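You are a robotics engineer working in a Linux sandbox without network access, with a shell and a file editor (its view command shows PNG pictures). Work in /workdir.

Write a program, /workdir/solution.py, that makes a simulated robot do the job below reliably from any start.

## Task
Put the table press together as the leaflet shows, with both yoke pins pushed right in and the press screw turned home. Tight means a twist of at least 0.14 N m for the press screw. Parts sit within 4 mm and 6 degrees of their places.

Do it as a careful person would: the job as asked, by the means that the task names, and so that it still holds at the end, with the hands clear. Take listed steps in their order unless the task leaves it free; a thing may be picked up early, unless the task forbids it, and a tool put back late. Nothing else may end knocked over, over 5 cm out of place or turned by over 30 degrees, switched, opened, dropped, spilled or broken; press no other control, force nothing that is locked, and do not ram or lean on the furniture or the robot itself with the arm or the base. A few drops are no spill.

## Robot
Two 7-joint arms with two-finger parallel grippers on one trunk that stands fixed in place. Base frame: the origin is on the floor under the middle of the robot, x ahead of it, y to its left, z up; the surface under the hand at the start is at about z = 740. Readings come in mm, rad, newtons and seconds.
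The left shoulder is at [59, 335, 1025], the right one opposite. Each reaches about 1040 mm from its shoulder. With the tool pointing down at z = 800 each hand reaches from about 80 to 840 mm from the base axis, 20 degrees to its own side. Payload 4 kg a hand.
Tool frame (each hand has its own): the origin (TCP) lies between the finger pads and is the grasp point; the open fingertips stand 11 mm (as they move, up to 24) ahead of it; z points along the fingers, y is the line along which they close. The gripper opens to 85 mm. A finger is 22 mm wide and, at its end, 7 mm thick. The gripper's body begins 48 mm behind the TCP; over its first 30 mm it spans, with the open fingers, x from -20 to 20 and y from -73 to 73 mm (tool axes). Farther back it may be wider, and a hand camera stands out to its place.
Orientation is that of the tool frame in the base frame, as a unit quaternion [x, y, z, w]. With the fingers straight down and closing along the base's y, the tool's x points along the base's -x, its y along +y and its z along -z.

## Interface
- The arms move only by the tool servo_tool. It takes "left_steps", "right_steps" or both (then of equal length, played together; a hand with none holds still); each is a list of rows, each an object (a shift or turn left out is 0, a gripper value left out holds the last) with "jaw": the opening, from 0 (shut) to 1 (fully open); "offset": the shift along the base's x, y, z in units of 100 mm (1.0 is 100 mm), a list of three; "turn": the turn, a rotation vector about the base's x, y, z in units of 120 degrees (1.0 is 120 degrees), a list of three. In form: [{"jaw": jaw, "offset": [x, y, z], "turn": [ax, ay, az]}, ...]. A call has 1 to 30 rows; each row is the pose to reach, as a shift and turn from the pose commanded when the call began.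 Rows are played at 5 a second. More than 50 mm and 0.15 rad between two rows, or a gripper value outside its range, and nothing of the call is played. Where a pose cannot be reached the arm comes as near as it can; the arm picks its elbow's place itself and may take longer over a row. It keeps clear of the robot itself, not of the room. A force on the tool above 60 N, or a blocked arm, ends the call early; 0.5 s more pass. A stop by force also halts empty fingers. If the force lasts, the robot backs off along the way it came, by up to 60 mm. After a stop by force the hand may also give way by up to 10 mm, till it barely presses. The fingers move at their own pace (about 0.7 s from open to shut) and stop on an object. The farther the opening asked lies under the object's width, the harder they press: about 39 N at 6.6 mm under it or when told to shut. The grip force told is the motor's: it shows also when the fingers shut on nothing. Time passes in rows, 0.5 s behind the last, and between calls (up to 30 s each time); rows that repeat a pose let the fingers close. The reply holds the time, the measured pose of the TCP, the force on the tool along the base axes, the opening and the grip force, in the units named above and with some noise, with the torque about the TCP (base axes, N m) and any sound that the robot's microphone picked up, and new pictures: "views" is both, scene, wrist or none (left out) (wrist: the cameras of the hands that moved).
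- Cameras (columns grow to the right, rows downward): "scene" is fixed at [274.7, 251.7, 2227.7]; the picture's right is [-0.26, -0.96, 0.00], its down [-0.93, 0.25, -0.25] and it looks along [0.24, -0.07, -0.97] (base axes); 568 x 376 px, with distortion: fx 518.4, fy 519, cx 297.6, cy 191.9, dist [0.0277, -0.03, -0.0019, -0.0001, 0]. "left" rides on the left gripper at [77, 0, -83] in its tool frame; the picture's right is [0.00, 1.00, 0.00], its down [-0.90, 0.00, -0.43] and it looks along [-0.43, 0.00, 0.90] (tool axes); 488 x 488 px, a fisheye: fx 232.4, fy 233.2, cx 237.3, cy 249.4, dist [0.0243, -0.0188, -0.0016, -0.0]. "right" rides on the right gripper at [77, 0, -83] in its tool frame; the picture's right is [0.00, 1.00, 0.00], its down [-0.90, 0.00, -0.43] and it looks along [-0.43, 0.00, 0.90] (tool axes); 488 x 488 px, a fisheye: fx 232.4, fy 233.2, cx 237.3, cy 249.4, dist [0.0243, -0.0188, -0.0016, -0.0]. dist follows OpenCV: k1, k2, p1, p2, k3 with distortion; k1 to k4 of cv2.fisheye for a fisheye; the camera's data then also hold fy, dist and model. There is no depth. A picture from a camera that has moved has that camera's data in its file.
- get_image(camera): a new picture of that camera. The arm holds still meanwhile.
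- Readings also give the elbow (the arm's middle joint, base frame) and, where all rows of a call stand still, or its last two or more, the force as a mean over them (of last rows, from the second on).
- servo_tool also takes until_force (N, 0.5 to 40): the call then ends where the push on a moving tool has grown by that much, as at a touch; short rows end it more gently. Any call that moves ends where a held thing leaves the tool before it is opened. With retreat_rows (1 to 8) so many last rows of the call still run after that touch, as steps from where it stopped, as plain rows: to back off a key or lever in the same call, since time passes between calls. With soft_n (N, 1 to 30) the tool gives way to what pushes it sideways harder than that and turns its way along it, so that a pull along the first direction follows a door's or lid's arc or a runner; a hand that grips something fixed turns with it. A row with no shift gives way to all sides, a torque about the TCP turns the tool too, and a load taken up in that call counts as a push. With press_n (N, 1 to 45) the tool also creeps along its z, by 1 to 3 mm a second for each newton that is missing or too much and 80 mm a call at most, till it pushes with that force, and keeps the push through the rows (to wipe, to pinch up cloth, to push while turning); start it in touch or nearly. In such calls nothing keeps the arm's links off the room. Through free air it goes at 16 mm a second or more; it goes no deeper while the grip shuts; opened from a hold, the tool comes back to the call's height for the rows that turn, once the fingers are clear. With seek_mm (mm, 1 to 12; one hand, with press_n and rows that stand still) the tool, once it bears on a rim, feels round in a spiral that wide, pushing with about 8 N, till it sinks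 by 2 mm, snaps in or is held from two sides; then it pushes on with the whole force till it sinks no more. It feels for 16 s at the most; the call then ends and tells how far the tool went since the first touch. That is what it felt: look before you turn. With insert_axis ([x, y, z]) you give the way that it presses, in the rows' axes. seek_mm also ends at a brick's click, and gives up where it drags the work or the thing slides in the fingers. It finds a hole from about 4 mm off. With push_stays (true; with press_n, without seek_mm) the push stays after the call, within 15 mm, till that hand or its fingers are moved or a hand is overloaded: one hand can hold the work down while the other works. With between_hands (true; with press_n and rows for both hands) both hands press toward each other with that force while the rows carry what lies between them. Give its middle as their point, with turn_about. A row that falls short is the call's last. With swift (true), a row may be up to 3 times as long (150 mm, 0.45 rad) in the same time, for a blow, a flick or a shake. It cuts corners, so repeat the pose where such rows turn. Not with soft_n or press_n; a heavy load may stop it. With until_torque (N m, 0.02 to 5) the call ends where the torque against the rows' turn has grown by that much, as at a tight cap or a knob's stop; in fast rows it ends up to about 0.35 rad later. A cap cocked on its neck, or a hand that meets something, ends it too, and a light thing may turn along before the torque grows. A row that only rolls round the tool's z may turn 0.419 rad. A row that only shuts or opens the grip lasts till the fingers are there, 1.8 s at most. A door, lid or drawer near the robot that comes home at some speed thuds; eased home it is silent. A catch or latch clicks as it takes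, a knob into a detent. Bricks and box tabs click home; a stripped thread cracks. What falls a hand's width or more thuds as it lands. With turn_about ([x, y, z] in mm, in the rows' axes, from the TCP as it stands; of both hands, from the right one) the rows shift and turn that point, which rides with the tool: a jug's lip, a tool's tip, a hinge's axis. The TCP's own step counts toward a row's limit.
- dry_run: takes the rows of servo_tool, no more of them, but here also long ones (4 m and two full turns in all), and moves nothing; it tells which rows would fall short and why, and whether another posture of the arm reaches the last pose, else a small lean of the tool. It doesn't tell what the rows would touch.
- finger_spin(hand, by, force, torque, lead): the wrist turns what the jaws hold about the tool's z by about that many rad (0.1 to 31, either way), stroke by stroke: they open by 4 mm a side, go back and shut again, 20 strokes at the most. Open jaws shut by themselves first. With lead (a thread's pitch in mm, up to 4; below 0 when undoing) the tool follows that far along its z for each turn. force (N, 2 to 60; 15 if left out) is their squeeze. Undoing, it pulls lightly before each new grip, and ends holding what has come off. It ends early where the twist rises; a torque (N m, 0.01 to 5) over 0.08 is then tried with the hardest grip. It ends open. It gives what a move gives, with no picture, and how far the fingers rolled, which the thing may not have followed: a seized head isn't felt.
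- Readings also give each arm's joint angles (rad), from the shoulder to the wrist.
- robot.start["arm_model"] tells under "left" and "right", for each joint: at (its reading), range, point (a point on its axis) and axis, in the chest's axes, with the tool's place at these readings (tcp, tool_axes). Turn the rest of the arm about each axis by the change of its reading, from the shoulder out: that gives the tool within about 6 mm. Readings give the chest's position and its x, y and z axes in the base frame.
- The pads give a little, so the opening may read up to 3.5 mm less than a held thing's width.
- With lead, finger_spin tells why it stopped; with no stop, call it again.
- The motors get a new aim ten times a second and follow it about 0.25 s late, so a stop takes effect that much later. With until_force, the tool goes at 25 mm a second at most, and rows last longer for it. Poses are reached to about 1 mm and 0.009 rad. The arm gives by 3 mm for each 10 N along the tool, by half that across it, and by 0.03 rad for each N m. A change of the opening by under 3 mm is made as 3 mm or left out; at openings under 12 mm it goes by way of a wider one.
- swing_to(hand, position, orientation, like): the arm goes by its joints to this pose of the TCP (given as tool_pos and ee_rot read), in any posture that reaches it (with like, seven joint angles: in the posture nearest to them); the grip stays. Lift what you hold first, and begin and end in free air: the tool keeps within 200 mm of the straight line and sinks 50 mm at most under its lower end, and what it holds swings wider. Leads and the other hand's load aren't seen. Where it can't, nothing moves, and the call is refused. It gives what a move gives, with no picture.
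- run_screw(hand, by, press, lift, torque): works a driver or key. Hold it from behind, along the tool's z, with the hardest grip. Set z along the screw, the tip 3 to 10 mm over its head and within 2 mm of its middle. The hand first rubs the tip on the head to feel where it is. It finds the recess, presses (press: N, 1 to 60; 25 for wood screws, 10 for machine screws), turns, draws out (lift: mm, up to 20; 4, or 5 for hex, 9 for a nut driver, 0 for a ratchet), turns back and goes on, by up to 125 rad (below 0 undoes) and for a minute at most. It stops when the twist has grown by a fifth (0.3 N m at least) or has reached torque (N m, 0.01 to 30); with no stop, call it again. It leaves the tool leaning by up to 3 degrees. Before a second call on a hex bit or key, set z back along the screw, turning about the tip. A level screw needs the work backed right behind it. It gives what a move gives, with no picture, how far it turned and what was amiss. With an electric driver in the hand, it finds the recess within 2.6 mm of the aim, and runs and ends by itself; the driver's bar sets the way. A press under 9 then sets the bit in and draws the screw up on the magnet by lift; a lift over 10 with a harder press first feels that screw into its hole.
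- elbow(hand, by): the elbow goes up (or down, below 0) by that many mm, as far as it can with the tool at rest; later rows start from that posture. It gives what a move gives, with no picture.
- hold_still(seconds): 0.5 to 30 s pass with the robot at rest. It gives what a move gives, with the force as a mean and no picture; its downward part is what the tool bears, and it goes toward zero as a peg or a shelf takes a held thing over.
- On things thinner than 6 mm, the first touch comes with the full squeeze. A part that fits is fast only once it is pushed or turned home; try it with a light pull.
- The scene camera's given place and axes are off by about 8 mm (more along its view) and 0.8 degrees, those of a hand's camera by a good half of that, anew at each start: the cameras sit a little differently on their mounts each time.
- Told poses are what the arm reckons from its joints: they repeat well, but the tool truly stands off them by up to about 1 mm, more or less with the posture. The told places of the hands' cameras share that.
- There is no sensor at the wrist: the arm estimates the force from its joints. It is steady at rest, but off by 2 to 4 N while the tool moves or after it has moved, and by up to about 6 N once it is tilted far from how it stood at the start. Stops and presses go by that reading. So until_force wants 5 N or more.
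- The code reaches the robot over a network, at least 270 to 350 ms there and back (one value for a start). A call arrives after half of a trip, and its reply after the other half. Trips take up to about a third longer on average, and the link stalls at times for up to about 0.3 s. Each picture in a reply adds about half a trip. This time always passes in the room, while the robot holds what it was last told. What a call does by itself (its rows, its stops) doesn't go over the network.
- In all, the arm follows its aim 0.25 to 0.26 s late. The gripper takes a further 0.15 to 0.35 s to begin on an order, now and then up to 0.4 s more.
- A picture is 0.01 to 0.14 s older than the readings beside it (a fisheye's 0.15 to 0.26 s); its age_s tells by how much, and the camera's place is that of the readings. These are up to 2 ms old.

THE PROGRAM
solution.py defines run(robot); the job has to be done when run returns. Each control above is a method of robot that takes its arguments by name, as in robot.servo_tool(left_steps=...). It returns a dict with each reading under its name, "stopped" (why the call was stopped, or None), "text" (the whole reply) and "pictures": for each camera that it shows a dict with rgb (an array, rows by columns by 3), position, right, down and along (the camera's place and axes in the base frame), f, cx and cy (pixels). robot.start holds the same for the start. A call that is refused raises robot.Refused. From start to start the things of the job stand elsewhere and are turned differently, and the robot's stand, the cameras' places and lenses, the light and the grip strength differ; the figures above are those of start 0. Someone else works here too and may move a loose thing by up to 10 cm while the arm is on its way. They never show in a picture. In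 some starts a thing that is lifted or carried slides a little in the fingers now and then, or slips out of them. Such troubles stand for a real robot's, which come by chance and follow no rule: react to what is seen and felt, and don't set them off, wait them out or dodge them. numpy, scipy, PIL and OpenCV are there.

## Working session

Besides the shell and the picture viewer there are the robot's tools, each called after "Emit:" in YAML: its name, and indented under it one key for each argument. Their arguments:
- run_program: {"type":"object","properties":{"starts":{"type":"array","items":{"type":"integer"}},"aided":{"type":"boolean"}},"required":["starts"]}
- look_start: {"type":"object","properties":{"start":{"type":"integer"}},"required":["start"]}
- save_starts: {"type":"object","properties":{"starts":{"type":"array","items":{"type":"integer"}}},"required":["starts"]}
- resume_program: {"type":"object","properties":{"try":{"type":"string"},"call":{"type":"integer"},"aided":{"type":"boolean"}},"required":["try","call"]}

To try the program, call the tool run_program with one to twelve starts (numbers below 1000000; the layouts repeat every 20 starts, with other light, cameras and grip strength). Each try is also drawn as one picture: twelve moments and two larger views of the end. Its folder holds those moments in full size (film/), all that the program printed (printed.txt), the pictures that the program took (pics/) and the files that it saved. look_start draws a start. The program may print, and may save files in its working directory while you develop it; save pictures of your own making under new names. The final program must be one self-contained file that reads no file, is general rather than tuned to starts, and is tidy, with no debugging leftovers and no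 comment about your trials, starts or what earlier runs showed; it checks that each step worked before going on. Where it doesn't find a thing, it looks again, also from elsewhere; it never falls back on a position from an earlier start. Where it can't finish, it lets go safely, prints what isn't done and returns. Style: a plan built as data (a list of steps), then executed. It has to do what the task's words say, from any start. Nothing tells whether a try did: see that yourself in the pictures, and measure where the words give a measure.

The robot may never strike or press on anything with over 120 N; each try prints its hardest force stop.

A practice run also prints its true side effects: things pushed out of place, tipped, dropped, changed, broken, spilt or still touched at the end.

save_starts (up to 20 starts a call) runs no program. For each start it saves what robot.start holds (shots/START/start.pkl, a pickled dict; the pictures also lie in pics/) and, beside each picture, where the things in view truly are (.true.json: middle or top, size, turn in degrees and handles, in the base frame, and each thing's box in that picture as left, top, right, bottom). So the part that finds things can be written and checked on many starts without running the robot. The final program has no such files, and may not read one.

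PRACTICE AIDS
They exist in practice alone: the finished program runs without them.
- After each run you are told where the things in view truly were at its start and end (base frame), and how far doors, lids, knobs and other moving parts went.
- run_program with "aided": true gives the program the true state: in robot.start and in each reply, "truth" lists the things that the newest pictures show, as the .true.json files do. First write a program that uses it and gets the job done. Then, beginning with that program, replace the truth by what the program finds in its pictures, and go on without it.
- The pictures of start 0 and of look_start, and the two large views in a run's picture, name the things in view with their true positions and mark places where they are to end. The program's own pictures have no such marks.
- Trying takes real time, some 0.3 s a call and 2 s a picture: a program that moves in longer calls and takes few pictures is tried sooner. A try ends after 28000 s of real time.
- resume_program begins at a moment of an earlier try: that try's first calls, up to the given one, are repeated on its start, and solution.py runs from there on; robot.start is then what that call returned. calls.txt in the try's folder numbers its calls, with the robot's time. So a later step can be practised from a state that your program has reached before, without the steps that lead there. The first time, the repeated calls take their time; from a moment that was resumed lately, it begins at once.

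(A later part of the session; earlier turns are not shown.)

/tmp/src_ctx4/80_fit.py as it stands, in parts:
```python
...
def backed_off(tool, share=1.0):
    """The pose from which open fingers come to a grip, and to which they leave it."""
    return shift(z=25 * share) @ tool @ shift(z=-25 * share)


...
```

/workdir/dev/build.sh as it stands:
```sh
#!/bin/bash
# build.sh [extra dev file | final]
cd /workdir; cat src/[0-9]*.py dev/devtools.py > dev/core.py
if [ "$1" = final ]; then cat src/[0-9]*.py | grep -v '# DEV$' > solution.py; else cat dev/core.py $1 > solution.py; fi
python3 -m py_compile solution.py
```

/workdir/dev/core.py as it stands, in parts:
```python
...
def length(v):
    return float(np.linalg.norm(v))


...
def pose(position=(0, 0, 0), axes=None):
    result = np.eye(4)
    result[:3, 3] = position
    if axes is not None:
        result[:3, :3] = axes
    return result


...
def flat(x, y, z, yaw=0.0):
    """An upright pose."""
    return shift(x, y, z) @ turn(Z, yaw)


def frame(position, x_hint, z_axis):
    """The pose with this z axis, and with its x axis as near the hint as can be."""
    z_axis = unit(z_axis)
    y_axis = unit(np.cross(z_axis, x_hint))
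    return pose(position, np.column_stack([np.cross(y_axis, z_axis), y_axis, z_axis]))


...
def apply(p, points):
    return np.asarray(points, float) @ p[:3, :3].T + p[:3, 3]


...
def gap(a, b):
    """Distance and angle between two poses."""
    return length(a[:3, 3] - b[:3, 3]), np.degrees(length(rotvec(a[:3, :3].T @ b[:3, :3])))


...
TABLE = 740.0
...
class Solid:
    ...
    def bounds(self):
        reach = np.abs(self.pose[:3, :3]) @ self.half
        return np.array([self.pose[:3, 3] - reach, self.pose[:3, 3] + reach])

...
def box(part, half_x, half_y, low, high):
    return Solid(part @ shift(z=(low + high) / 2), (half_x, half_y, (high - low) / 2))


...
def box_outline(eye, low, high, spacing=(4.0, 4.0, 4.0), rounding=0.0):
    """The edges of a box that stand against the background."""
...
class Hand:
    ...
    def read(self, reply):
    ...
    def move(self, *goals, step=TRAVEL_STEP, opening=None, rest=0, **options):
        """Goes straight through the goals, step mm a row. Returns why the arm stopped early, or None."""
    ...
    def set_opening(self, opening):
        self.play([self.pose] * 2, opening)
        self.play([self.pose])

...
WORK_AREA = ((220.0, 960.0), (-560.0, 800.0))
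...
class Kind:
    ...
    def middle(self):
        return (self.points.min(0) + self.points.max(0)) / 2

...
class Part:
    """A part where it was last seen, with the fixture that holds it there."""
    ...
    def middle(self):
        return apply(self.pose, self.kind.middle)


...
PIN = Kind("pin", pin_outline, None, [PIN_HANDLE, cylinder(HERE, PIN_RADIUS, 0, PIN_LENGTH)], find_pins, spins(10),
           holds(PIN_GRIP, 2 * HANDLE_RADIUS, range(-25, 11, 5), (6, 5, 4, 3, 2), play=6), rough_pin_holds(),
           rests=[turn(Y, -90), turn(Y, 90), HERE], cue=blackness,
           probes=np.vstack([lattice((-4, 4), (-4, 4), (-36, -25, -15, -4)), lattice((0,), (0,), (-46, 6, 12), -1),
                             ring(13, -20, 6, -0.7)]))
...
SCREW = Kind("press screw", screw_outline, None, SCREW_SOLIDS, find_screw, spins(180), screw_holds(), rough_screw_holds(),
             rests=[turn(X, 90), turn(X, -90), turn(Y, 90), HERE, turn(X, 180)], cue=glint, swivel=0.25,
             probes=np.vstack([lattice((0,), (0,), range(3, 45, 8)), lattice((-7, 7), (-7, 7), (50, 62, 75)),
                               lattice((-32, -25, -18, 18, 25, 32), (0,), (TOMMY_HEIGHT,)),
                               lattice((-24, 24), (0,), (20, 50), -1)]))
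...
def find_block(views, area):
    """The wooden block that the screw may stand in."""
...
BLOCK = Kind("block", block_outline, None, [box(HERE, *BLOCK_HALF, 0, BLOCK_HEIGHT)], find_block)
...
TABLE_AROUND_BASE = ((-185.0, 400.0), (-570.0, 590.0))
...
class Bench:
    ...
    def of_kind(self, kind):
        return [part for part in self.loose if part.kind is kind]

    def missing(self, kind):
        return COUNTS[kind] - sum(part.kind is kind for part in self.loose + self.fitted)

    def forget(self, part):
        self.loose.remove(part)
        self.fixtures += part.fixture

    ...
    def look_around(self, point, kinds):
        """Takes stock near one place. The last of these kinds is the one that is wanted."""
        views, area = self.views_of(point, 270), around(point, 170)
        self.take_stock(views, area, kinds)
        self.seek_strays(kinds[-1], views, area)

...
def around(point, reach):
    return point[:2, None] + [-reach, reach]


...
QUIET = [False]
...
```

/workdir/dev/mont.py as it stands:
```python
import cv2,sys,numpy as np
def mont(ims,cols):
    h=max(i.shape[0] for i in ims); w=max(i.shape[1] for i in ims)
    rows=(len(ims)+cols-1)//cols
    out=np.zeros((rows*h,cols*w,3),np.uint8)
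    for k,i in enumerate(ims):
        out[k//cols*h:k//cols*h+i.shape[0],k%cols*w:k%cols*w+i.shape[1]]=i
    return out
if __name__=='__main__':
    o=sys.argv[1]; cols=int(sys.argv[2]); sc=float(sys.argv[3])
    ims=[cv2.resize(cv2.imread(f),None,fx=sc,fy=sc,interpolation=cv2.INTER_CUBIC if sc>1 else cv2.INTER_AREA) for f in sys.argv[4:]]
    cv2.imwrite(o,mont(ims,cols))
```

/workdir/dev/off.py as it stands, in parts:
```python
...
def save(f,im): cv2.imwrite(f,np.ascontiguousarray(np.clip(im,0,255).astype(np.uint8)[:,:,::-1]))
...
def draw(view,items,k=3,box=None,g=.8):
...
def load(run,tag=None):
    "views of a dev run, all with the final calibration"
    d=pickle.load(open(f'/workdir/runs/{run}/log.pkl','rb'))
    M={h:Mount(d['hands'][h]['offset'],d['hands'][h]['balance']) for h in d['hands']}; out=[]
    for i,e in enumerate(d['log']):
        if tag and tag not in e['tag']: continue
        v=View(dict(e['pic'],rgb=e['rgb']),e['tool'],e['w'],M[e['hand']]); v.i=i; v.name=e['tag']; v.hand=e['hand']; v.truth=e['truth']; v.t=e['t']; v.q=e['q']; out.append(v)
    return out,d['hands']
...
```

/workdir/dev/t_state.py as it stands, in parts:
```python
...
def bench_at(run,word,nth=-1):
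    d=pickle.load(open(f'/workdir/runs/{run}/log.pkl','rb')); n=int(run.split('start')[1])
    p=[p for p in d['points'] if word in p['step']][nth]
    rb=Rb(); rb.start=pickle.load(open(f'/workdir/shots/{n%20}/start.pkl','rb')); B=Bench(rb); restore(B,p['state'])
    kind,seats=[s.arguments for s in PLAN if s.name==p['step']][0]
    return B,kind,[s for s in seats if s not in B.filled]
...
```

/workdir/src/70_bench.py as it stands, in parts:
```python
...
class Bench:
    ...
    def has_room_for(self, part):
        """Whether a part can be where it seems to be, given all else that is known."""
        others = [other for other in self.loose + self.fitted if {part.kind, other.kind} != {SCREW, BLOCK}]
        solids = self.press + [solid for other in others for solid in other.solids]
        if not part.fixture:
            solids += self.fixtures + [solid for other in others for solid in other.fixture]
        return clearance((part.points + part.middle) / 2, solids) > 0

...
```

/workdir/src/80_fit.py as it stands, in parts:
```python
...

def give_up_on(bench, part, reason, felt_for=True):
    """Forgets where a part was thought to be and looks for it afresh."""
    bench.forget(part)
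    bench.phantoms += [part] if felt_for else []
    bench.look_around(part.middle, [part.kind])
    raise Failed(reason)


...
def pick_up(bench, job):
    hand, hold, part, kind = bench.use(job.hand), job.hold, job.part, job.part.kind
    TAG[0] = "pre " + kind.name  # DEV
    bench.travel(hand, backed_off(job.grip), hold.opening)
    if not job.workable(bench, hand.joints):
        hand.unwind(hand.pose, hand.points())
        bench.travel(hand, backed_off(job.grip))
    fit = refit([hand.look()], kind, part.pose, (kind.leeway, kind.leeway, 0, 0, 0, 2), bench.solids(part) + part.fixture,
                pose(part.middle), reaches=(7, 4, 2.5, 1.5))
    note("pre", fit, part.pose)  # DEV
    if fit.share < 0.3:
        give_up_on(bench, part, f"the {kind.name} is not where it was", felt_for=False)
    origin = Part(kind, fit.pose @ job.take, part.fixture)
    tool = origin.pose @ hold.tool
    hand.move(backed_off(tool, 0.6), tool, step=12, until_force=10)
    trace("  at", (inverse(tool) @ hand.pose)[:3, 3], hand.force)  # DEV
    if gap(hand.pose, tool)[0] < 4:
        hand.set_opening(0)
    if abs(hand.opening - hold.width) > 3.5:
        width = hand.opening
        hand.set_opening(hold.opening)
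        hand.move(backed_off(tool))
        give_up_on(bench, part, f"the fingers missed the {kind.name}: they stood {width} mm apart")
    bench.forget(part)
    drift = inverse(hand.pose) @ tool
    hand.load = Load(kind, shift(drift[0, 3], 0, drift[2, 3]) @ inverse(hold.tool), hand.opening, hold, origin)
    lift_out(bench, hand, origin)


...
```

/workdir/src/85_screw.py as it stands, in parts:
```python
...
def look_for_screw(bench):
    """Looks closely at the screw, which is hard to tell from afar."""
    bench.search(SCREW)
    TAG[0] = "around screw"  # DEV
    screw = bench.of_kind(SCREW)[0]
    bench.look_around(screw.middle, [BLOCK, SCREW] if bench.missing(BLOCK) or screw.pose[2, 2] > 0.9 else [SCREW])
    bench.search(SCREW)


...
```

```bash
cd /workdir && python3 - <<'E'
import re
p='src/80_fit.py'; s=open(p).read()
old=s[s.index("    if gap(hand.pose, tool)[0] < 4:\n        hand.set_opening(0)"):s.index("    bench.forget(part)\n    drift")]
new='''    reached = gap(hand.pose, tool)[0] < 4
    if reached:
        hand.set_opening(0)
    if not reached or abs(hand.opening - hold.width) > 3.5:
        trouble = f"they stood {hand.opening} mm apart" if reached else "something is in their way"
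        hand.set_opening(hold.opening)
        hand.move(backed_off(tool))
        give_up_on(bench, part, f"the fingers missed the {kind.name}: {trouble}", phantom=reached or fit.share < 0.4)
'''
s=s.replace(old,new)
s=s.replace("reason, felt_for=True):\n    \"\"\"Forgets where a part was thought to be and looks for it afresh.\"\"\"","reason, phantom=True):\n    \"\"\"Forgets where a part was thought to be and looks for it afresh; a phantom is not taken for one again.\"\"\"")
s=s.replace("[part] if felt_for else","[part] if phantom else").replace("felt_for=False","phantom=False")
open(p,'w').write(s)
E
grep -n "phantom" src/80_fit.py; cat dev/off.py; dev/build.sh
cat > dev/t_block4.py <<'E'
from off import *
import glob
def one(run):
    vs,h=load(run)
    if not vs or vs[0].name!='start': return
    base=h['right']['base']
    first=next(i for i,v in enumerate(vs) if v.name!='start')
    tour=[v for v in vs[:first] if v.hand=='right'][-4:]
    x,y=base[:2,3]
    table=np.array(TABLE_AROUND_BASE)+base[:2,3:]
    area=np.clip((WORK_AREA[0],sorted((y+70,y-900))),table[:,:1],table[:,1:])
    got=[]
    core.trace=lambda *a: got.append(a[1:])
    close=[v for v in vs if v.name=='around screw'][:4]
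    if len(close)<3: return
    p=find_block(tour,area)[0].pose
    pts=pickle.load(open(glob.glob(f'/workdir/runs/{run}/log.pkl')[0],'rb'))['points']
    st=[q for q in pts if q['step'].startswith('look closely')][0]['state']
    sc=[q[1] for q in st['loose'] if q[0]=='press screw']
    if not sc: return
    mid=apply(sc[0],SCREW.middle)
    a=np.clip(around(mid,170),table[:,:1],table[:,1:])
    got.clear(); parts=find_block(close,a)
    sh=sorted((float(g.split()[0]) for g in got[0]),reverse=True)
    s=(parts[0].pose[:2,3]-p[:2,3]).round(1) if parts else None
    print(run,'screw-block',(mid[:2]-p[:2,3]).round(),'close',sh[:3],s,flush=True)
for run in sys.argv[1:]: one(run)
E
cd dev; export OMP_NUM_THREADS=1; (python3 t_block4.py $(ls ../runs | grep '^03[25]_') > /tmp/b1.txt 2>&1 &) ; timeout 550 python3 t_block4.py $(ls ../runs | grep '^02[57]_') > /tmp/b2.txt 2>&1; sleep 10; cat /tmp/b1.txt /tmp/b2.txt
```

```text
21:def give_up_on(bench, part, reason, phantom=True):
22:    """Forgets where a part was thought to be and looks for it afresh; a phantom is not taken for one again."""
24:    bench.phantoms += [part] if phantom else []
62:        give_up_on(bench, part, f"the {kind.name} is not where it was", phantom=False)
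74:        give_up_on(bench, part, f"the fingers missed the {kind.name}: {trouble}", phantom=reached or fit.share < 0.4)
import sys; sys.path.insert(0,'/workdir/dev')
from core import *
import core, pickle, time
from mont import mont
np.set_printoptions(suppress=True,precision=2,linewidth=200)
def save(f,im): cv2.imwrite(f,np.ascontiguousarray(np.clip(im,0,255).astype(np.uint8)[:,:,::-1]))
def oldlog(f,M=None):
    M=M or {'left':Mount(),'right':Mount()}; out=[]
    for e in pickle.load(open(f,'rb')):
        v=View(e['pic'],pose(e['p'],e['R']),e['w'],M[e['hand']]); v.name=e['name']; v.hand=e['hand']; out.append(v)
    return out,M
def draw(view,items,k=3,box=None,g=.8):
    "items: list of (pose, model or outline)"
    im=cv2.resize(255*(view.rgb/255)**g,None,fx=k,fy=k,interpolation=cv2.INTER_CUBIC).clip(0,255).astype(np.uint8); allp=[]
    for i,(p,m) in enumerate(items):
        o=m(apply(inverse(p),view.eye)) if callable(m) else m
        P=apply(p,o[:,:3]); uv=view.project(P); ok=view.shows(P); allp.append(uv)
        for q,s in zip(uv,ok): cv2.circle(im,tuple(int(round(16*((a+.5)*k-.5))) for a in q),20,[(0,255,0),(0,255,255),(255,255,0)][i%3] if s else (255,0,255),-1,cv2.LINE_AA,4)
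    if box:
        c=np.vstack(allp); c=((c.min(0)+c.max(0))/2*k).astype(int); h=box*k//2; im=np.pad(im,((h,h),(h,h),(0,0))); c=np.clip(c,0,488*k-1); im=im[c[1]:c[1]+2*h,c[0]:c[0]+2*h]
    return im
def load(run,tag=None):
    "views of a dev run, all with the final calibration"
    d=pickle.load(open(f'/workdir/runs/{run}/log.pkl','rb'))
    M={h:Mount(d['hands'][h]['offset'],d['hands'][h]['balance']) for h in d['hands']}; out=[]
    for i,e in enumerate(d['log']):
        if tag and tag not in e['tag']: continue
        v=View(dict(e['pic'],rgb=e['rgb']),e['tool'],e['w'],M[e['hand']]); v.i=i; v.name=e['tag']; v.hand=e['hand']; v.truth=e['truth']; v.t=e['t']; v.q=e['q']; out.append(v)
    return out,d['hands']
def sheet(vs,f,cols=5,k=.7):
    save(f,mont([cv2.resize(v.rgb,None,fx=k,fy=k,interpolation=cv2.INTER_AREA if k<1 else cv2.INTER_CUBIC).clip(0,255).astype(np.uint8) for v in vs],cols))
import glob, json
SURVEYS={int(d.split('start')[1])%20:d.split('/')[-1] for d in sorted(glob.glob('/workdir/runs/00[789]_*')) if 'start33' not in d}
def truth(layout,name):
    d=json.load(open(f'/workdir/shots/{layout%20}/pics/000_scene.true.json'))
    return [t for t in d['things'] if t['name']==name]
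032_start136 screw-block [ 62. -45.] close [0.89, 0.38, 0.38] [0.4 0.1]
025_start102 screw-block [110.  40.] close [0.87, 0.36, 0.29] [0.1 0.7]
025_start111 screw-block [179. 177.] close [0.29, 0.28, 0.21] None
027_start112 screw-block [174.  81.] close [0.37, 0.24, 0.2] [28.2  4. ]
027_start113 screw-block [133. 119.] close [0.52, 0.43, 0.32] [ 0.5 -8.7]
027_start114 screw-block [ 81. 172.] close [0.46, 0.4, 0.29] [-50.3 103.8]
027_start115 screw-block [162.  50.] close [0.51, 0.34, 0.33] [16.6  1.3]
027_start116 screw-block [ 62. -45.] close [0.9, 0.41, 0.36] [ 0.7 -0.4]
027_start117 screw-block [-60. -11.] close [0.78, 0.35, 0.34] [ 0.7 -0.3]
027_start118 screw-block [142. 152.] close [0.51, 0.45, 0.18] [ 0.2 15.4]
027_start119 screw-block [ 67. -10.] close [0.8, 0.52, 0.46] [ 0.4 -0.1]
027_start120 screw-block [-0. -1.] close [0.75, 0.4, 0.37] [ 0.2 -0.3]
027_start121 screw-block [-1. -0.] close [0.82, 0.39, 0.39] [0.5 0.2]
027_start122 screw-block [111.  42.] close [0.89, 0.39, 0.36] [0.4 0.4]
027_start123 screw-block [111. 109.] close [0.76, 0.27, 0.25] [-0.7  0.3]
```

```bash
cd /workdir && python3 - <<'E'
p='src/85_screw.py'; s=open(p).read()
old='''    bench.look_around(screw.middle, [BLOCK, SCREW] if bench.missing(BLOCK) or screw.pose[2, 2] > 0.9 else [SCREW])
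'''
new='''    by_block = all(length(block.middle - screw.middle) < 100 for block in bench.of_kind(BLOCK))
    bench.look_around(screw.middle, [BLOCK, SCREW] if by_block else [SCREW])
'''
assert old in s
s=s.replace(old,new).replace('"""Looks closely at the screw, which is hard to tell from afar."""','"""Looks closely at the screw, which is hard to tell from afar, and at the block if that is in the way."""')
open(p,'w').write(s)
E
cat /tmp/b1.txt; ps aux | grep t_block4 | head; dev/build.sh; cat dev/t_reg.py
```

```text
032_start136 screw-block [ 62. -45.] close [0.89, 0.38, 0.38] [0.4 0.1]
agent    18549  0.0  0.0   4320  2696 ?        S    01:20   0:00 grep t_block4
"t_reg.py NNN : the planner on the first saved state of every step of a batch"
import sys,glob; sys.path.insert(0,'/workdir/dev')
from t_state import *
QUIET[0]=True
for r in sorted(glob.glob(f'/workdir/runs/{sys.argv[1]}_*')):
    run=r.split('/')[-1]; steps=[p['step'] for p in pickle.load(open(r+'/log.pkl','rb'))['points']]; out=[]
    for w in sys.argv[2:] or ('stave 12','the hoop','plate','the yoke','pin 1','pin 2','the nut'):
        if any(w in s for s in steps):
            B,kind,seats=bench_at(run,w,0)
            if not B.of_kind(kind): out.append(w+':?'); continue
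            j=Planner(B).next_job(kind,seats); out.append(f"{w}:"+(f"{'' if j.seat in seats else 'D'}{j.hand.name[0]}{j.cost:.0f}" if j else 'NONE'))
    print(run,*out,flush=True)
```

```bash
cd /workdir/dev && export OMP_NUM_THREADS=1; (timeout 500 python3 t_block4.py $(ls ../runs | grep '^03[25]_') > /tmp/b1.txt 2>&1 &) ; timeout 520 python3 t_reg.py 025; sleep 20; cat /tmp/b1.txt
```

```text
025_start100 stave 12:r28 the hoop:l28
025_start101 stave 12:r28 the hoop:l26
025_start102 stave 12:r26 the hoop:l23 plate:l26 the yoke:r24 pin 1:l58 pin 2:l63 the nut:r27
025_start103 stave 12:r48 the hoop:l28
025_start104 stave 12:r28 the hoop:l27
025_start105 stave 12:r27 the hoop:l28
025_start106 stave 12:r29
025_start107 stave 12:r44 the hoop:l29
025_start108 stave 12:r28 the hoop:l26
025_start109 stave 12:r26 the hoop:l25
025_start110 stave 12:r28 the hoop:l25
025_start111 stave 12:l29 the hoop:l25 plate:l27 the yoke:r29 pin 1:r51 pin 2:l76 the nut:r128
032_start136 screw-block [ 62. -45.] close [0.89, 0.38, 0.38] [0.4 0.1]
032_start137 screw-block [-58. -11.] close [0.68, 0.35, 0.33] [13.4 67.1]
032_start138 screw-block [143. 152.] close [0.59, 0.4, 0.35] [ 0.4 14. ]
032_start139 screw-block [65. -9.] close [0.87, 0.41, 0.39] [ 0.5 -0.6]
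032_start140 screw-block [ 6. -0.] close [0.8, 0.31, 0.25] [7.4 0.4]
032_start141 screw-block [-0.  0.] close [0.82, 0.46, 0.31] [ 0.5 -0.3]
032_start142 screw-block [112.  42.] close [0.87, 0.35, 0.34] [-0.  -0.2]
032_start143 screw-block [111. 109.] close [0.87, 0.45, 0.32] [0.2 0.2]
032_start144 screw-block [135.  74.] close [0.94, 0.32, 0.27] [ 0.2 -0.1]
032_start145 screw-block [-0.  0.] close [0.83, 0.44, 0.34] [0.5 0.4]
032_start146 screw-block [156. 115.] close [0.62, 0.42, 0.32] [16.1 -0.1]
032_start147 screw-block [ 87. 153.] close [0.52, 0.4, 0.33] [-0.7 17.2]
035_start152 screw-block [173.  81.] close [0.51, 0.26, 0.17] [27.6  1.4]
035_start163 screw-block [111. 109.] close [0.82, 0.54, 0.26] [ 0.3 -0.2]
035_start164 screw-block [135.  74.] close [0.92, 0.38, 0.36] [ 0.  -0.1]
035_start166 screw-block [156. 115.] close [0.46, 0.4, 0.25] [16.4  1.6]
```

```bash
cd /workdir/dev && cat > /tmp/x.py <<'E'
from off import *
run='032_start137'
vs,h=load(run)
base=h['right']['base']
first=next(i for i,v in enumerate(vs) if v.name!='start')
tour=[v for v in vs[:first] if v.hand=='right'][-4:]
x,y=base[:2,3]
table=np.array(TABLE_AROUND_BASE)+base[:2,3:]
area=np.clip((WORK_AREA[0],sorted((y+70,y-900))),table[:,:1],table[:,1:])
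core.trace=lambda *a: print(a)
close=[v for v in vs if v.name=='around screw'][:4]
p=find_block(tour,area)[0].pose
q=find_block(close,around(p[:3,3]+(-58,-11,0),170))[0].pose
ims=[draw(v,[(p,block_outline),(q,block_outline)],k=1) for v in tour[:2]+close]
save('/workdir/v/blk137.png',mont(ims,3))
E
PYTHONPATH=. python3 /tmp/x.py
```

```text
Traceback (most recent call last):
  File "/tmp/x.py", line 1, in <module>
    from off import *
  File "/workdir/dev/off.py", line 2, in <module>
    from core import *
  File "/workdir/dev/core.py", line 11, in <module>
    import cv2
ModuleNotFoundError: No module named 'cv2'
```

View /workdir/v/blk137.png

```text
The path /workdir/v/blk137.png does not exist. Please provide a valid path.
```

```bash
cd /workdir/dev && cp /tmp/x.py t_x.py && python3 t_x.py
```

```text
('     block', '0.86 [ 554. -271.]', '0.38 [ 634. -368.]', '0.55 [ 427. -401.]', '0.49 [ 413. -223.]', '0.54 [ 362. -141.]', '0.52 [ 448. -140.]')
('     block', '0.31 [ 625. -289.]', '0.32 [ 434. -151.]', '0.94 [ 567. -204.]', '0.36 [ 435. -255.]', '0.31 [ 504. -265.]', '0.36 [ 526. -152.]')
```

View /workdir/v/blk137.png

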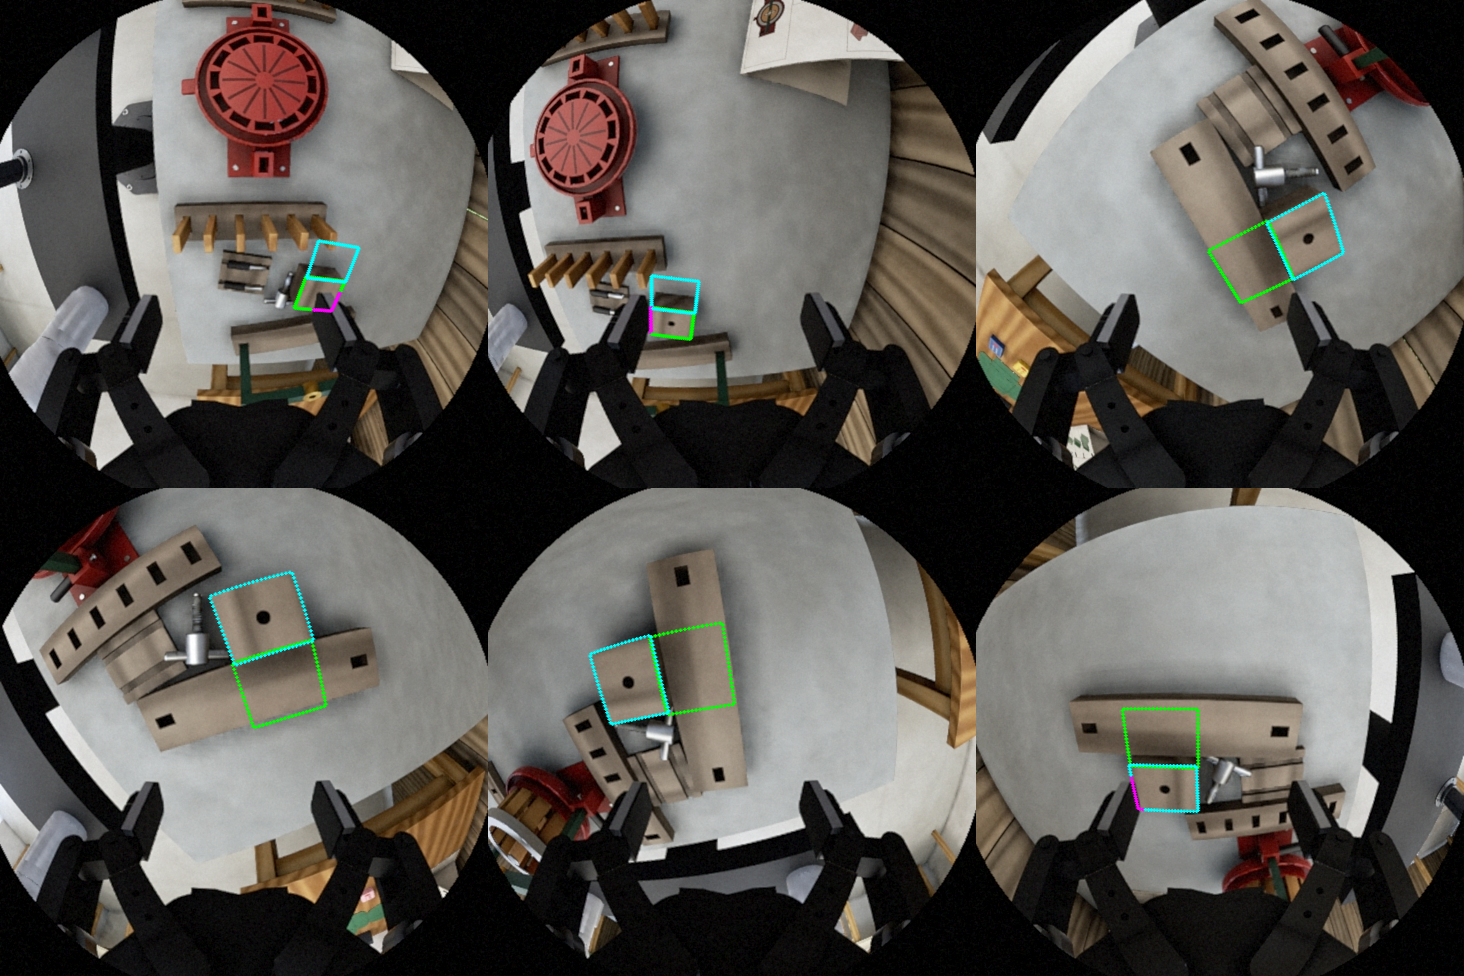

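```bash
cd /workdir && ls runs/032_start137; cat runs/032_start137/printed.txt; grep -n "yoke\|STOP\|SOUND\|DRAG\|block" runs/032_start137/trace.txt | cut -c1-200 | head -60; python3 - <<'E'
import json
d=json.load(open('shots/17/pics/000_scene.true.json'))
for t in d['things']:
    if t['name']!='stave': print({k:t[k] for k in t if k!='box'})
E
```

```text
calls.txt
film
film.png
log.pkl
pics
printed.txt
solution.py
trace.txt
stand stave 11 in a slot: the stave slipped out of the right hand
the hoop slipped out of the left hand: feeling whether it fell into its place
put the hoop over the staves: the hoop is felt -3.9 mm off its place
push pin 1 right in: the pin slipped out of the right hand
push pin 1 right in: the left arm cannot reach [ 350.  -52. 1123.]
push pin 2 right in: the fingers missed the pin: they stood 86.4 mm apart
push pin 2 right in: the fingers missed the pin: they stood 0.0 mm apart
push pin 2 right in: the fingers missed the pin: they stood 0.0 mm apart
push pin 2 right in: the fingers missed the pin: they stood 0.0 mm apart
push pin 2 right in: the pin is not felt where it was seen
push pin 2 right in: the pin is not where it was
push pin 2 right in: the pin slipped out of the right hand
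GAVE UP push pin 2 right in
put the press screw into the nut: the press screw slipped out of the right hand
put the press screw into the nut: the fingers missed the press screw: they stood 43.5 mm apart
put the press screw into the nut: the press screw is not where it was
put the press screw into the nut: the press screw is not where it was
put the press screw into the nut: the fingers missed the press screw: they stood 44.0 mm apart
put the press screw into the nut: the fingers missed the press screw: they stood 44.0 mm apart
the press is assembled
11:  found yoke [ 531. -401.  922.] [ 0. -0.  1.]
18:     block 0.69 [ 558. -272.] 0.34 [ 427. -401.] 0.42 [ 633. -373.] 0.42 [ 366. -142.] 0.46 [ 448. -140.] 0.51 [ 421. -225.]
19:  found block [ 558. -272.  740.] [0. 0. 1.]
171:STEP stand the yoke in its sockets 994 call 404
172:JOB yoke right cost 24 0 w 22.0 take [ 531. -401.  922.] yaw -171 lean [-0.  0.] put [440.  69. 947.] yaw -90 lean [ 0. -0.]
184:   SOUND heard: thud
185:   SOUND heard: thud, thud
289:DRAG pin right [487. 219. 790.] yaw 180 lean [-0.  0.] [ 45.96 -38.57   0.  ]
344:   STOP servo_tool stopped in row 8 (right hand): the held thing left the tool; the commanded pose is now the measured one
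354:DRAG press screw right [ 493. -200.  791.] yaw 105 lean [-0.  0.] [-10.42 -59.09   0.  ]
358:DRAG press screw right [ 485. -247.  791.] yaw 105 lean [-0.  0.] [ -0. -50.   0.]
366:   SOUND heard: thud
{'name': 'oak stave', 'centre': [342.0, 271.0, 796.0], 'size': [26.0, 11.0, 100.0], 'yaw': -95.0, 'tilt': 0, 'foot_top_z': [746.0, 846.0]}
{'name': 'oak stave', 'centre': [384.0, 267.0, 796.0], 'size': [26.0, 11.0, 100.0], 'yaw': -95.0, 'tilt': 0, 'foot_top_z': [746.0, 846.0]}
{'name': 'oak stave', 'centre': [425.0, 264.0, 796.0], 'size': [26.0, 11.0, 100.0], 'yaw': -95.0, 'tilt': 0, 'foot_top_z': [746.0, 846.0]}
{'name': 'oak stave', 'centre': [467.0, 261.0, 796.0], 'size': [26.0, 11.0, 100.0], 'yaw': -95.0, 'tilt': 0, 'foot_top_z': [746.0, 846.0]}
{'name': 'oak stave', 'centre': [509.0, 257.0, 796.0], 'size': [26.0, 11.0, 100.0], 'yaw': -95.0, 'tilt': 0, 'foot_top_z': [746.0, 846.0]}
{'name': 'oak stave', 'centre': [551.0, 254.0, 796.0], 'size': [26.0, 11.0, 100.0], 'yaw': -95.0, 'tilt': 0, 'foot_top_z': [746.0, 846.0]}
{'name': 'oak stave', 'centre': [323.0, -141.0, 796.0], 'size': [26.0, 11.0, 100.0], 'yaw': -90.0, 'tilt': 0, 'foot_top_z': [746.0, 846.0]}
{'name': 'oak stave', 'centre': [365.0, -141.0, 796.0], 'size': [26.0, 11.0, 100.0], 'yaw': -90.0, 'tilt': 0, 'foot_top_z': [746.0, 846.0]}
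{'name': 'oak stave', 'centre': [407.0, -141.0, 796.0], 'size': [26.0, 11.0, 100.0], 'yaw': -90.0, 'tilt': 0, 'foot_top_z': [746.0, 846.0]}
{'name': 'oak stave', 'centre': [449.0, -141.0, 796.0], 'size': [26.0, 11.0, 100.0], 'yaw': -90.0, 'tilt': 0, 'foot_top_z': [746.0, 846.0]}
{'name': 'oak stave', 'centre': [491.0, -140.0, 796.0], 'size': [26.0, 11.0, 100.0], 'yaw': -90.0, 'tilt': 0, 'foot_top_z': [746.0, 846.0]}
{'name': 'oak stave', 'centre': [533.0, -140.0, 796.0], 'size': [26.0, 11.0, 100.0], 'yaw': -90.0, 'tilt': 0, 'foot_top_z': [746.0, 846.0]}
{'name': 'yoke pin', 'centre': [421.0, -224.0, 758.0], 'size': [16.0, 16.0, 72.0], 'yaw': -100.0, 'tilt': 90, 'foot_top_z': [750.0, 766.0]}
{'name': 'yoke pin', 'centre': [414.0, -268.0, 758.0], 'size': [16.0, 16.0, 72.0], 'yaw': -100.0, 'tilt': 90, 'foot_top_z': [750.0, 766.0]}
{'name': 'top hoop', 'centre': [399.0, 478.0, 749.0], 'size': [156.0, 156.0, 19.0], 'yaw': -179.0, 'tilt': 0, 'foot_top_z': [740.0, 759.0]}
{'name': 'pressing plate', 'centre': [579.0, 476.0, 787.0], 'size': [110.0, 110.0, 93.0], 'yaw': -2.0, 'tilt': 0, 'foot_top_z': [740.0, 833.0]}
```

```bash
cd /workdir && sed -n 171,200p runs/032_start137/trace.txt | cut -c1-220; sed -n 335,372p runs/032_start137/trace.txt | cut -c1-200
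```

```text
STEP stand the yoke in its sockets 994 call 404
JOB yoke right cost 24 0 w 22.0 take [ 531. -401.  922.] yaw -171 lean [-0.  0.] put [440.  69. 947.] yaw -90 lean [ 0. -0.]
  pre #72 0.94 97 [ 0.  -0.1 -0. ] [-0.  0. -0.]
  at [ 0.76 -0.1  -0.13] [ 0.1 -0.7 -0.1]
  hover [ 0.5 -1.4 -5.6] 28.7 22.0 [ 0.45  0.71 -0.75  1.13  0.46  1.45  0.45]
  held #73 0.93 64 [-0.3  1.   0.2] [-0.4 -0.   0.1]
  peck [0. 0.] 8.4 then 31.7/31.6 [-1.  -1.5  2.3] [-0.69 -0.29 -0.06]
  press -0.7 [ 0.4 -2.8  7.5]
STEP push pin 1 right in 1044 call 424
JOB pin right cost 59 2 w 16.0 take [ 403. -222.  777.] yaw -8 lean [0. 0.] put [405. -53. 804.] yaw 0 lean [-0. 20.]
  pre #74 0.74 78 [ 0.   0.6 -0.4] [-1.  0.  0.]
  at [0.25 0.29 0.52] [-0.2 -0.9  0.5]
INJECT pin [ 385. -159.  930.] yaw -5 lean [0. 7.]
   SOUND heard: thud
   SOUND heard: thud, thud
TROUBLE push pin 1 right in the pin slipped out of the right hand
SLIP pin [ 385. -159.  930.] yaw -5 lean [0. 7.] from [ 420.79 -224.67  758.  ]
STEP push pin 1 right in 1074 call 436
     stray pin 0.30/93 [ 489. -279.  752.] 0.30/93 [ 489. -279.  752.] 0.22/117 [ 466. -301.  760.]
     stray pin 0.18/108 [ 490. -279.  752.] 0.16/88 [ 489. -279.  749.] 0.16/88 [ 489. -279.  749.]
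     stray pin 0.34/76 [437. 223. 748.] 0.34/76 [437. 223. 748.] 0.29/106 [495. 220. 763.]
     stray pin 0.31/161 [469. 225. 763.] 0.31/161 [469. 225. 763.] 0.32/168 [476. 223. 756.]
     stray pin 0.35/120 [467. 225. 764.] 0.35/120 [467. 225. 764.] 0.31/137 [465. 225. 765.]
JOB pin left cost 60 6 w 16.0 take [ 395. -265.  779.] yaw -8 lean [0. 0.] put [406. -57. 805.] yaw 0 lean [-0. 30.]
  pre #95 0.67 70 [ 0.  -0.4 -0.2] [-0.2  0.   0. ]
  at [ 0.53 -0.55 -0.08] [-1.  -0.6  0.6]
   SWING left 1123 [ 396. -264.  806.] yaw -8 lean [-0. -0.] to [354. -57. 805.] yaw 0 lean [-0. 30.]
TROUBLE push pin 1 right in the left arm cannot reach [ 350.  -52. 1123.]
  down [-0.06  0.31 -0.97] [0.1 0.8 6.8]
     stray pin 0.63/277 [ 413. -268.  757.] 0.63/277 [ 413. -268.  757.] 0.61/272 [ 413. -268.  758.]
     stray pin 0.33/145 [488. 223. 763.] 0.33/145 [488. 223. 763.] 0.30/149 [500. 221. 765.]
     pin 0.41 0.46 [ 677. -385.] -85
     pin 0.38 0.37 [733. 132.] -1
     pin 0.31 0.24 [834. 116.] 88
     pin 0.29 0.42 [504. -26.] -92
  found pin [ 677. -385.  758.] [ 0.08 -1.    0.  ]
DETOUR pin right cost 178 86 w 72.0 take [ 677. -381.  770.] yaw -175 lean [0. 0.] put [ 660. -161.  760.] yaw 90 lean [-0. -0.]
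  pre #214 0.45 43 [ 0.   0.9 -0.3] [1.3 0.  0. ]
  at [ 0.21 -0.06  0.43] [ 1.  -1.8  1. ]
   STOP servo_tool stopped in row 8 (right hand): the held thing left the tool; the commanded pose is now the measured one
TROUBLE push pin 2 right in the pin slipped out of the right hand
SLIP pin [ 670. -286.  808.] yaw 145 lean [-0. -0.] from [ 675.7  -380.38  758.  ]
GAVEUP push pin 2 right in
STEP look closely at the press screw 2432 call 815
     screw 0.52/0.45 [ 524. -147.  753.] 0.26/0.39 [ 478. -202.  753.] 0.26/0.30 [ 491. -134.  753.]
     stray press screw 0.39/273 [ 506. -179.  765.] 0.38/266 [ 506. -180.  760.] 0.34/253 [ 500. -188.  754.]
     stray press screw 0.45/295 [ 504. -181.  754.] 0.46/272 [ 504. -180.  755.] 0.36/247 [ 505. -180.  754.]
  stray found press screw [ 504. -181.  754.] [-0.51 -0.86 -0.03]
STEP put the press screw into the nut 2492 call 833
DRAG press screw right [ 493. -200.  791.] yaw 105 lean [-0.  0.] [-10.42 -59.09   0.  ]
  touch True [-0.1   0.47 -1.57]
     stray press screw 0.46/386 [ 493. -226.  754.] 0.43/347 [ 492. -226.  753.] 0.43/347 [ 492. -226.  753.]
  stray found press screw [ 493. -226.  754.] [-0.34 -0.94 -0.03]
DRAG press screw right [ 485. -247.  791.] yaw 105 lean [-0.  0.] [ -0. -50.   0.]
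  touch True [-0.23  0.36 -1.57]
     stray press screw 0.55/419 [ 487. -264.  756.] 0.52/373 [ 487. -264.  753.] 0.52/373 [ 487. -264.  753.]
  stray found press screw [ 487. -264.  756.] [-0.15 -0.99 -0.02]
JOB press screw right cost 173 84 w 26.0 take [ 484. -274.  776.] yaw 82 lean [ 5. 11.] put [419.  67. 975.] yaw -175 lean [80.  7.]
  pre #231 0.58 97 [0.5 0.1 2.6] [ 0.3 -0.9 -0. ]
  at [0.13 0.2  0.17] [ 0.4 -1.3 -0.9]
INJECT press screw [ 461. -156.  983.] yaw 118 lean [31.  9.]
   SOUND heard: thud
TROUBLE put the press screw into the nut the press screw slipped out of the right hand
SLIP press screw [ 461. -156.  982.] yaw 118 lean [31.  9.] from [ 486.62 -266.25  755.85]
STEP put the press screw into the nut 2648 call 871
     stray press screw 0.53/341 [ 488. -253.  753.] 0.53/341 [ 488. -253.  753.] 0.52/340 [ 488. -253.  753.]
     stray press screw 0.57/406 [ 488. -253.  753.] 0.57/406 [ 488. -253.  753.] 0.57/402 [ 488. -253.  753.]
  stray found press screw [ 488. -253.  753.] [-0.66  0.75  0.  ]
```

View /workdir/runs/032_start137/film.png

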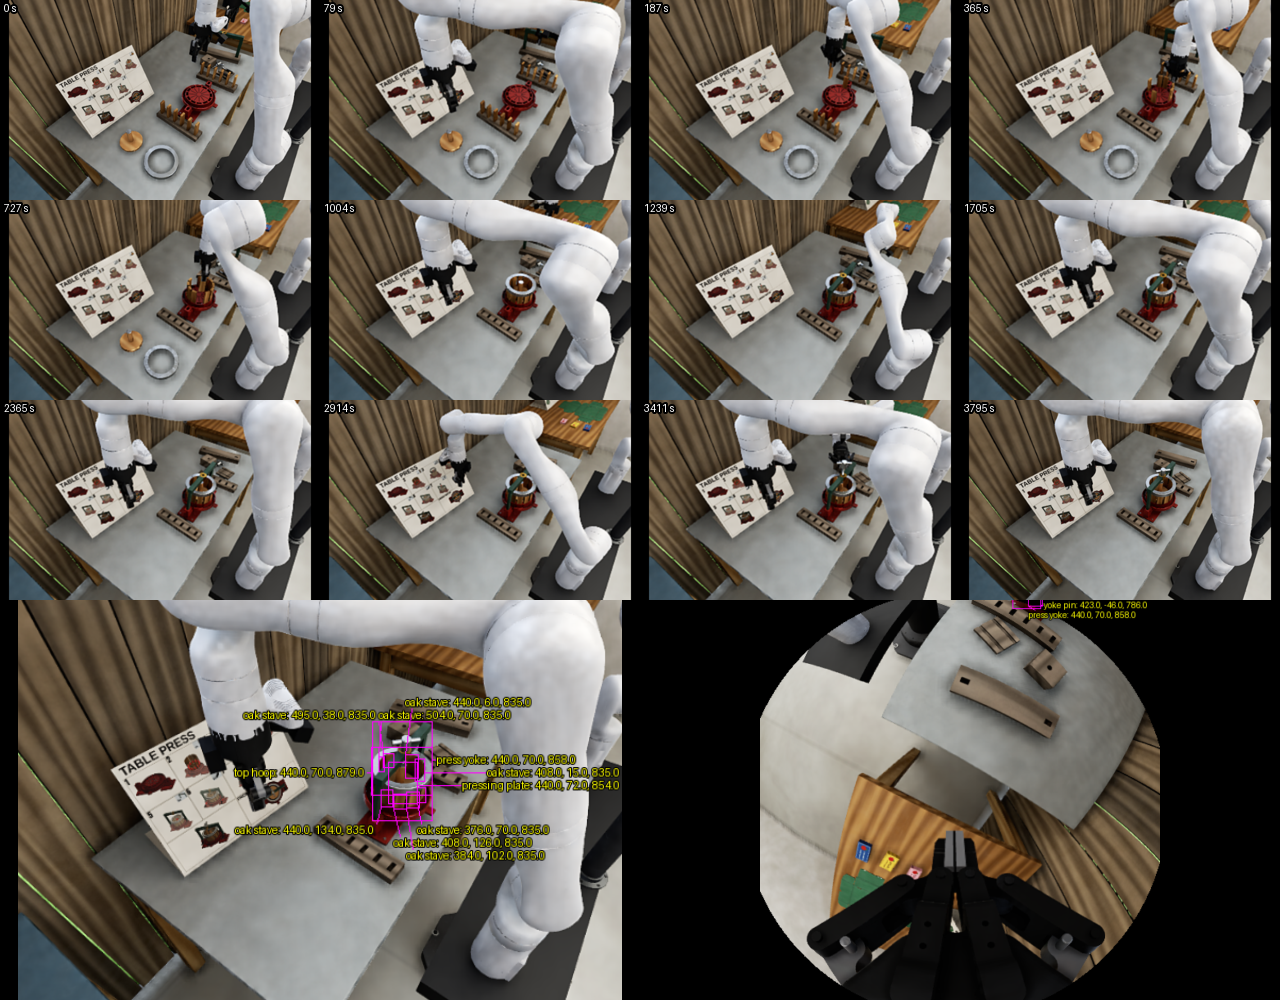

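```bash
cd /workdir && python3 - <<'E'
p='src/70_bench.py'; s=open(p).read()
old='''        solids = self.press + [solid for other in others for solid in other.solids]
        if not part.fixture:
            solids += self.fixtures + [solid for other in others for solid in other.fixture]
'''
new='''        fixtures = self.fixtures + [solid for other in others for solid in other.fixture]
        own_rim = max((solid.bounds[1, 2] for solid in part.fixture), default=TABLE)
        solids = self.press + [solid for other in others for solid in other.solids]
        solids += [solid for solid in fixtures if solid.bounds[1, 2] > own_rim + 1]
'''
assert old in s
s=s.replace(old,new); open(p,'w').write(s)
E
dev/build.sh; cat dev/t_state.py | head -30; cat > dev/t_room.py <<'E'
"every part that a survey accepted must still have room"
import sys,glob; sys.path.insert(0,'/workdir/dev')
from t_state import *
QUIET[0]=True
for r in sorted(glob.glob('/workdir/runs/03[25]_*')+glob.glob('/workdir/runs/02[57]_*')):
    run=r.split('/')[-1]
    try: B,kind,seats=bench_at(run,'stave 1 ',0)
    except Exception as e: print(run,'-'); continue
    bad=[]
    for p in list(B.loose):
        B.loose.remove(p)
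        if not B.has_room_for(p): bad.append((p.kind.name,p.middle.round()))
        B.loose.append(p)
    print(run,len(B.loose),bad)
B,kind,seats=bench_at('032_start137','pin 2',0)
fp=frame((677,-385,758),Z,np.array([.08,-1,0])); print('false pin has room:',B.has_room_for(Part(PIN,fp,[box(flat(677,-385,TABLE),45,22,0,12)])))
E
cd dev; python3 t_room.py
```

```text
"t_state.py run:word[:nth] ... : the planner on a saved state (the last one of the step by default)"
import sys; sys.path.insert(0,'/workdir/dev')
from off import *
class Rb: pass
def bench_at(run,word,nth=-1):
    d=pickle.load(open(f'/workdir/runs/{run}/log.pkl','rb')); n=int(run.split('start')[1])
    p=[p for p in d['points'] if word in p['step']][nth]
    rb=Rb(); rb.start=pickle.load(open(f'/workdir/shots/{n%20}/start.pkl','rb')); B=Bench(rb); restore(B,p['state'])
    kind,seats=[s.arguments for s in PLAN if s.name==p['step']][0]
    return B,kind,[s for s in seats if s not in B.filled]
def say(j,seats):
    return f"{'direct' if j.seat in seats else 'detour'} {j.hand.name[0]} c{j.cost:.0f} h{j.hold.cost:.0f} w{j.hold.width:.0f} {where(j.grip)} -> {where(j.home@j.hold.tool)}" if j else 'NONE'
if __name__=='__main__':
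  QUIET[0]=True
  for a in sys.argv[1:]:
    a=a.split(':'); B,kind,seats=bench_at(a[0],a[1],*map(int,a[2:]))
    for part in B.of_kind(kind):
        P=Planner(B); t=time.time(); j=P.job_for([part],seats)
        n=[sum(P.take(part,h,o)[0]<np.inf for o in hs) for h in B.hands for hs in (kind.holds,kind.rough_holds)]
        print(a[0],kind.name,(part.middle-B.base[:3,3]*(1,1,0)).round(),'base',B.base[:2,3].round(),'axis',part.pose[:3,2],'takes',n,f'{time.time()-t:.0f}s',say(j,seats),flush=True)
025_start100 19 []
025_start101 19 []
025_start102 19 []
025_start103 19 []
025_start104 19 []
025_start105 19 []
025_start106 19 []
025_start107 19 []
025_start108 19 []
025_start109 19 []
025_start110 19 []
025_start111 19 []
027_start112 19 []
027_start113 19 []
027_start114 19 []
027_start115 19 []
027_start116 19 []
027_start117 19 []
027_start118 19 []
027_start119 19 []
027_start120 19 []
027_start121 19 []
027_start122 19 []
027_start123 19 []
032_start136 19 []
032_start137 19 []
032_start138 19 []
032_start139 19 []
032_start140 19 []
032_start141 19 []
032_start142 19 []
032_start143 19 []
032_start144 19 []
032_start145 19 []
032_start146 19 []
032_start147 19 []
035_start152 19 []
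035_start163 19 []
035_start164 19 []
035_start166 19 []
035_start167 19 []
035_start168 19 []
035_start171 19 []
035_start172 19 []
035_start175 19 []
035_start176 19 []
035_start183 19 []
035_start192 19 []
false pin has room: True
```

```bash
cd /workdir/dev && grep -n "def rectangle_edges" -A12 ../src/*.py | head -30; cat > t_x.py <<'E'
from t_state import *
QUIET[0]=True
def boxo(s):
    return lambda eye: box_outline(eye,-np.array(s.half),np.array(s.half),(4,4,4))
ims=[]
for run in ('027_start117','027_start116','027_start119'):
    vs,h=load(run)
    B,kind,seats=bench_at(run,'the nut',0)
    close=[v for v in vs if v.name=='around screw'][:4]
    items=[(s.pose,boxo(s)) for s in B.fixtures]+[(s.pose,boxo(s)) for p in B.of_kind(BLOCK) for s in p.solids]
    for v in close[1:3]: ims.append(draw(v,items,k=2)[100:800,100:900])
save('/workdir/v/fix.png',mont(ims,2))
E
python3 t_x.py
```

```text
../src/30_vision.py:242:def rectangle_edges(half_x, half_y, z, inward=-1.0, spacing=4.0):
../src/30_vision.py-243-    return np.vstack([straight_edge((s * half_x, -half_y, z), (s * half_x, half_y, z), inward * s * X, spacing)
../src/30_vision.py-244-                      for s in (1, -1)] +
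../src/30_vision.py-245-                     [straight_edge((-half_x, s * half_y, z), (half_x, s * half_y, z), inward * s * Y, spacing)
../src/30_vision.py-246-                      for s in (1, -1)])
../src/30_vision.py-247-
../src/30_vision.py-248-
../src/30_vision.py-249-def moved(p, outline):
../src/30_vision.py-250-    return np.hstack([apply(p, outline[:, :3]), outline[:, 3:6] @ p[:3, :3].T, outline[:, 6:] @ p[:3, :3].T])
../src/30_vision.py-251-
../src/30_vision.py-252-
../src/30_vision.py-253-def box_outline(eye, low, high, spacing=(4.0, 4.0, 4.0), rounding=0.0):
../src/30_vision.py-254-    """The edges of a box that stand against the background."""
```

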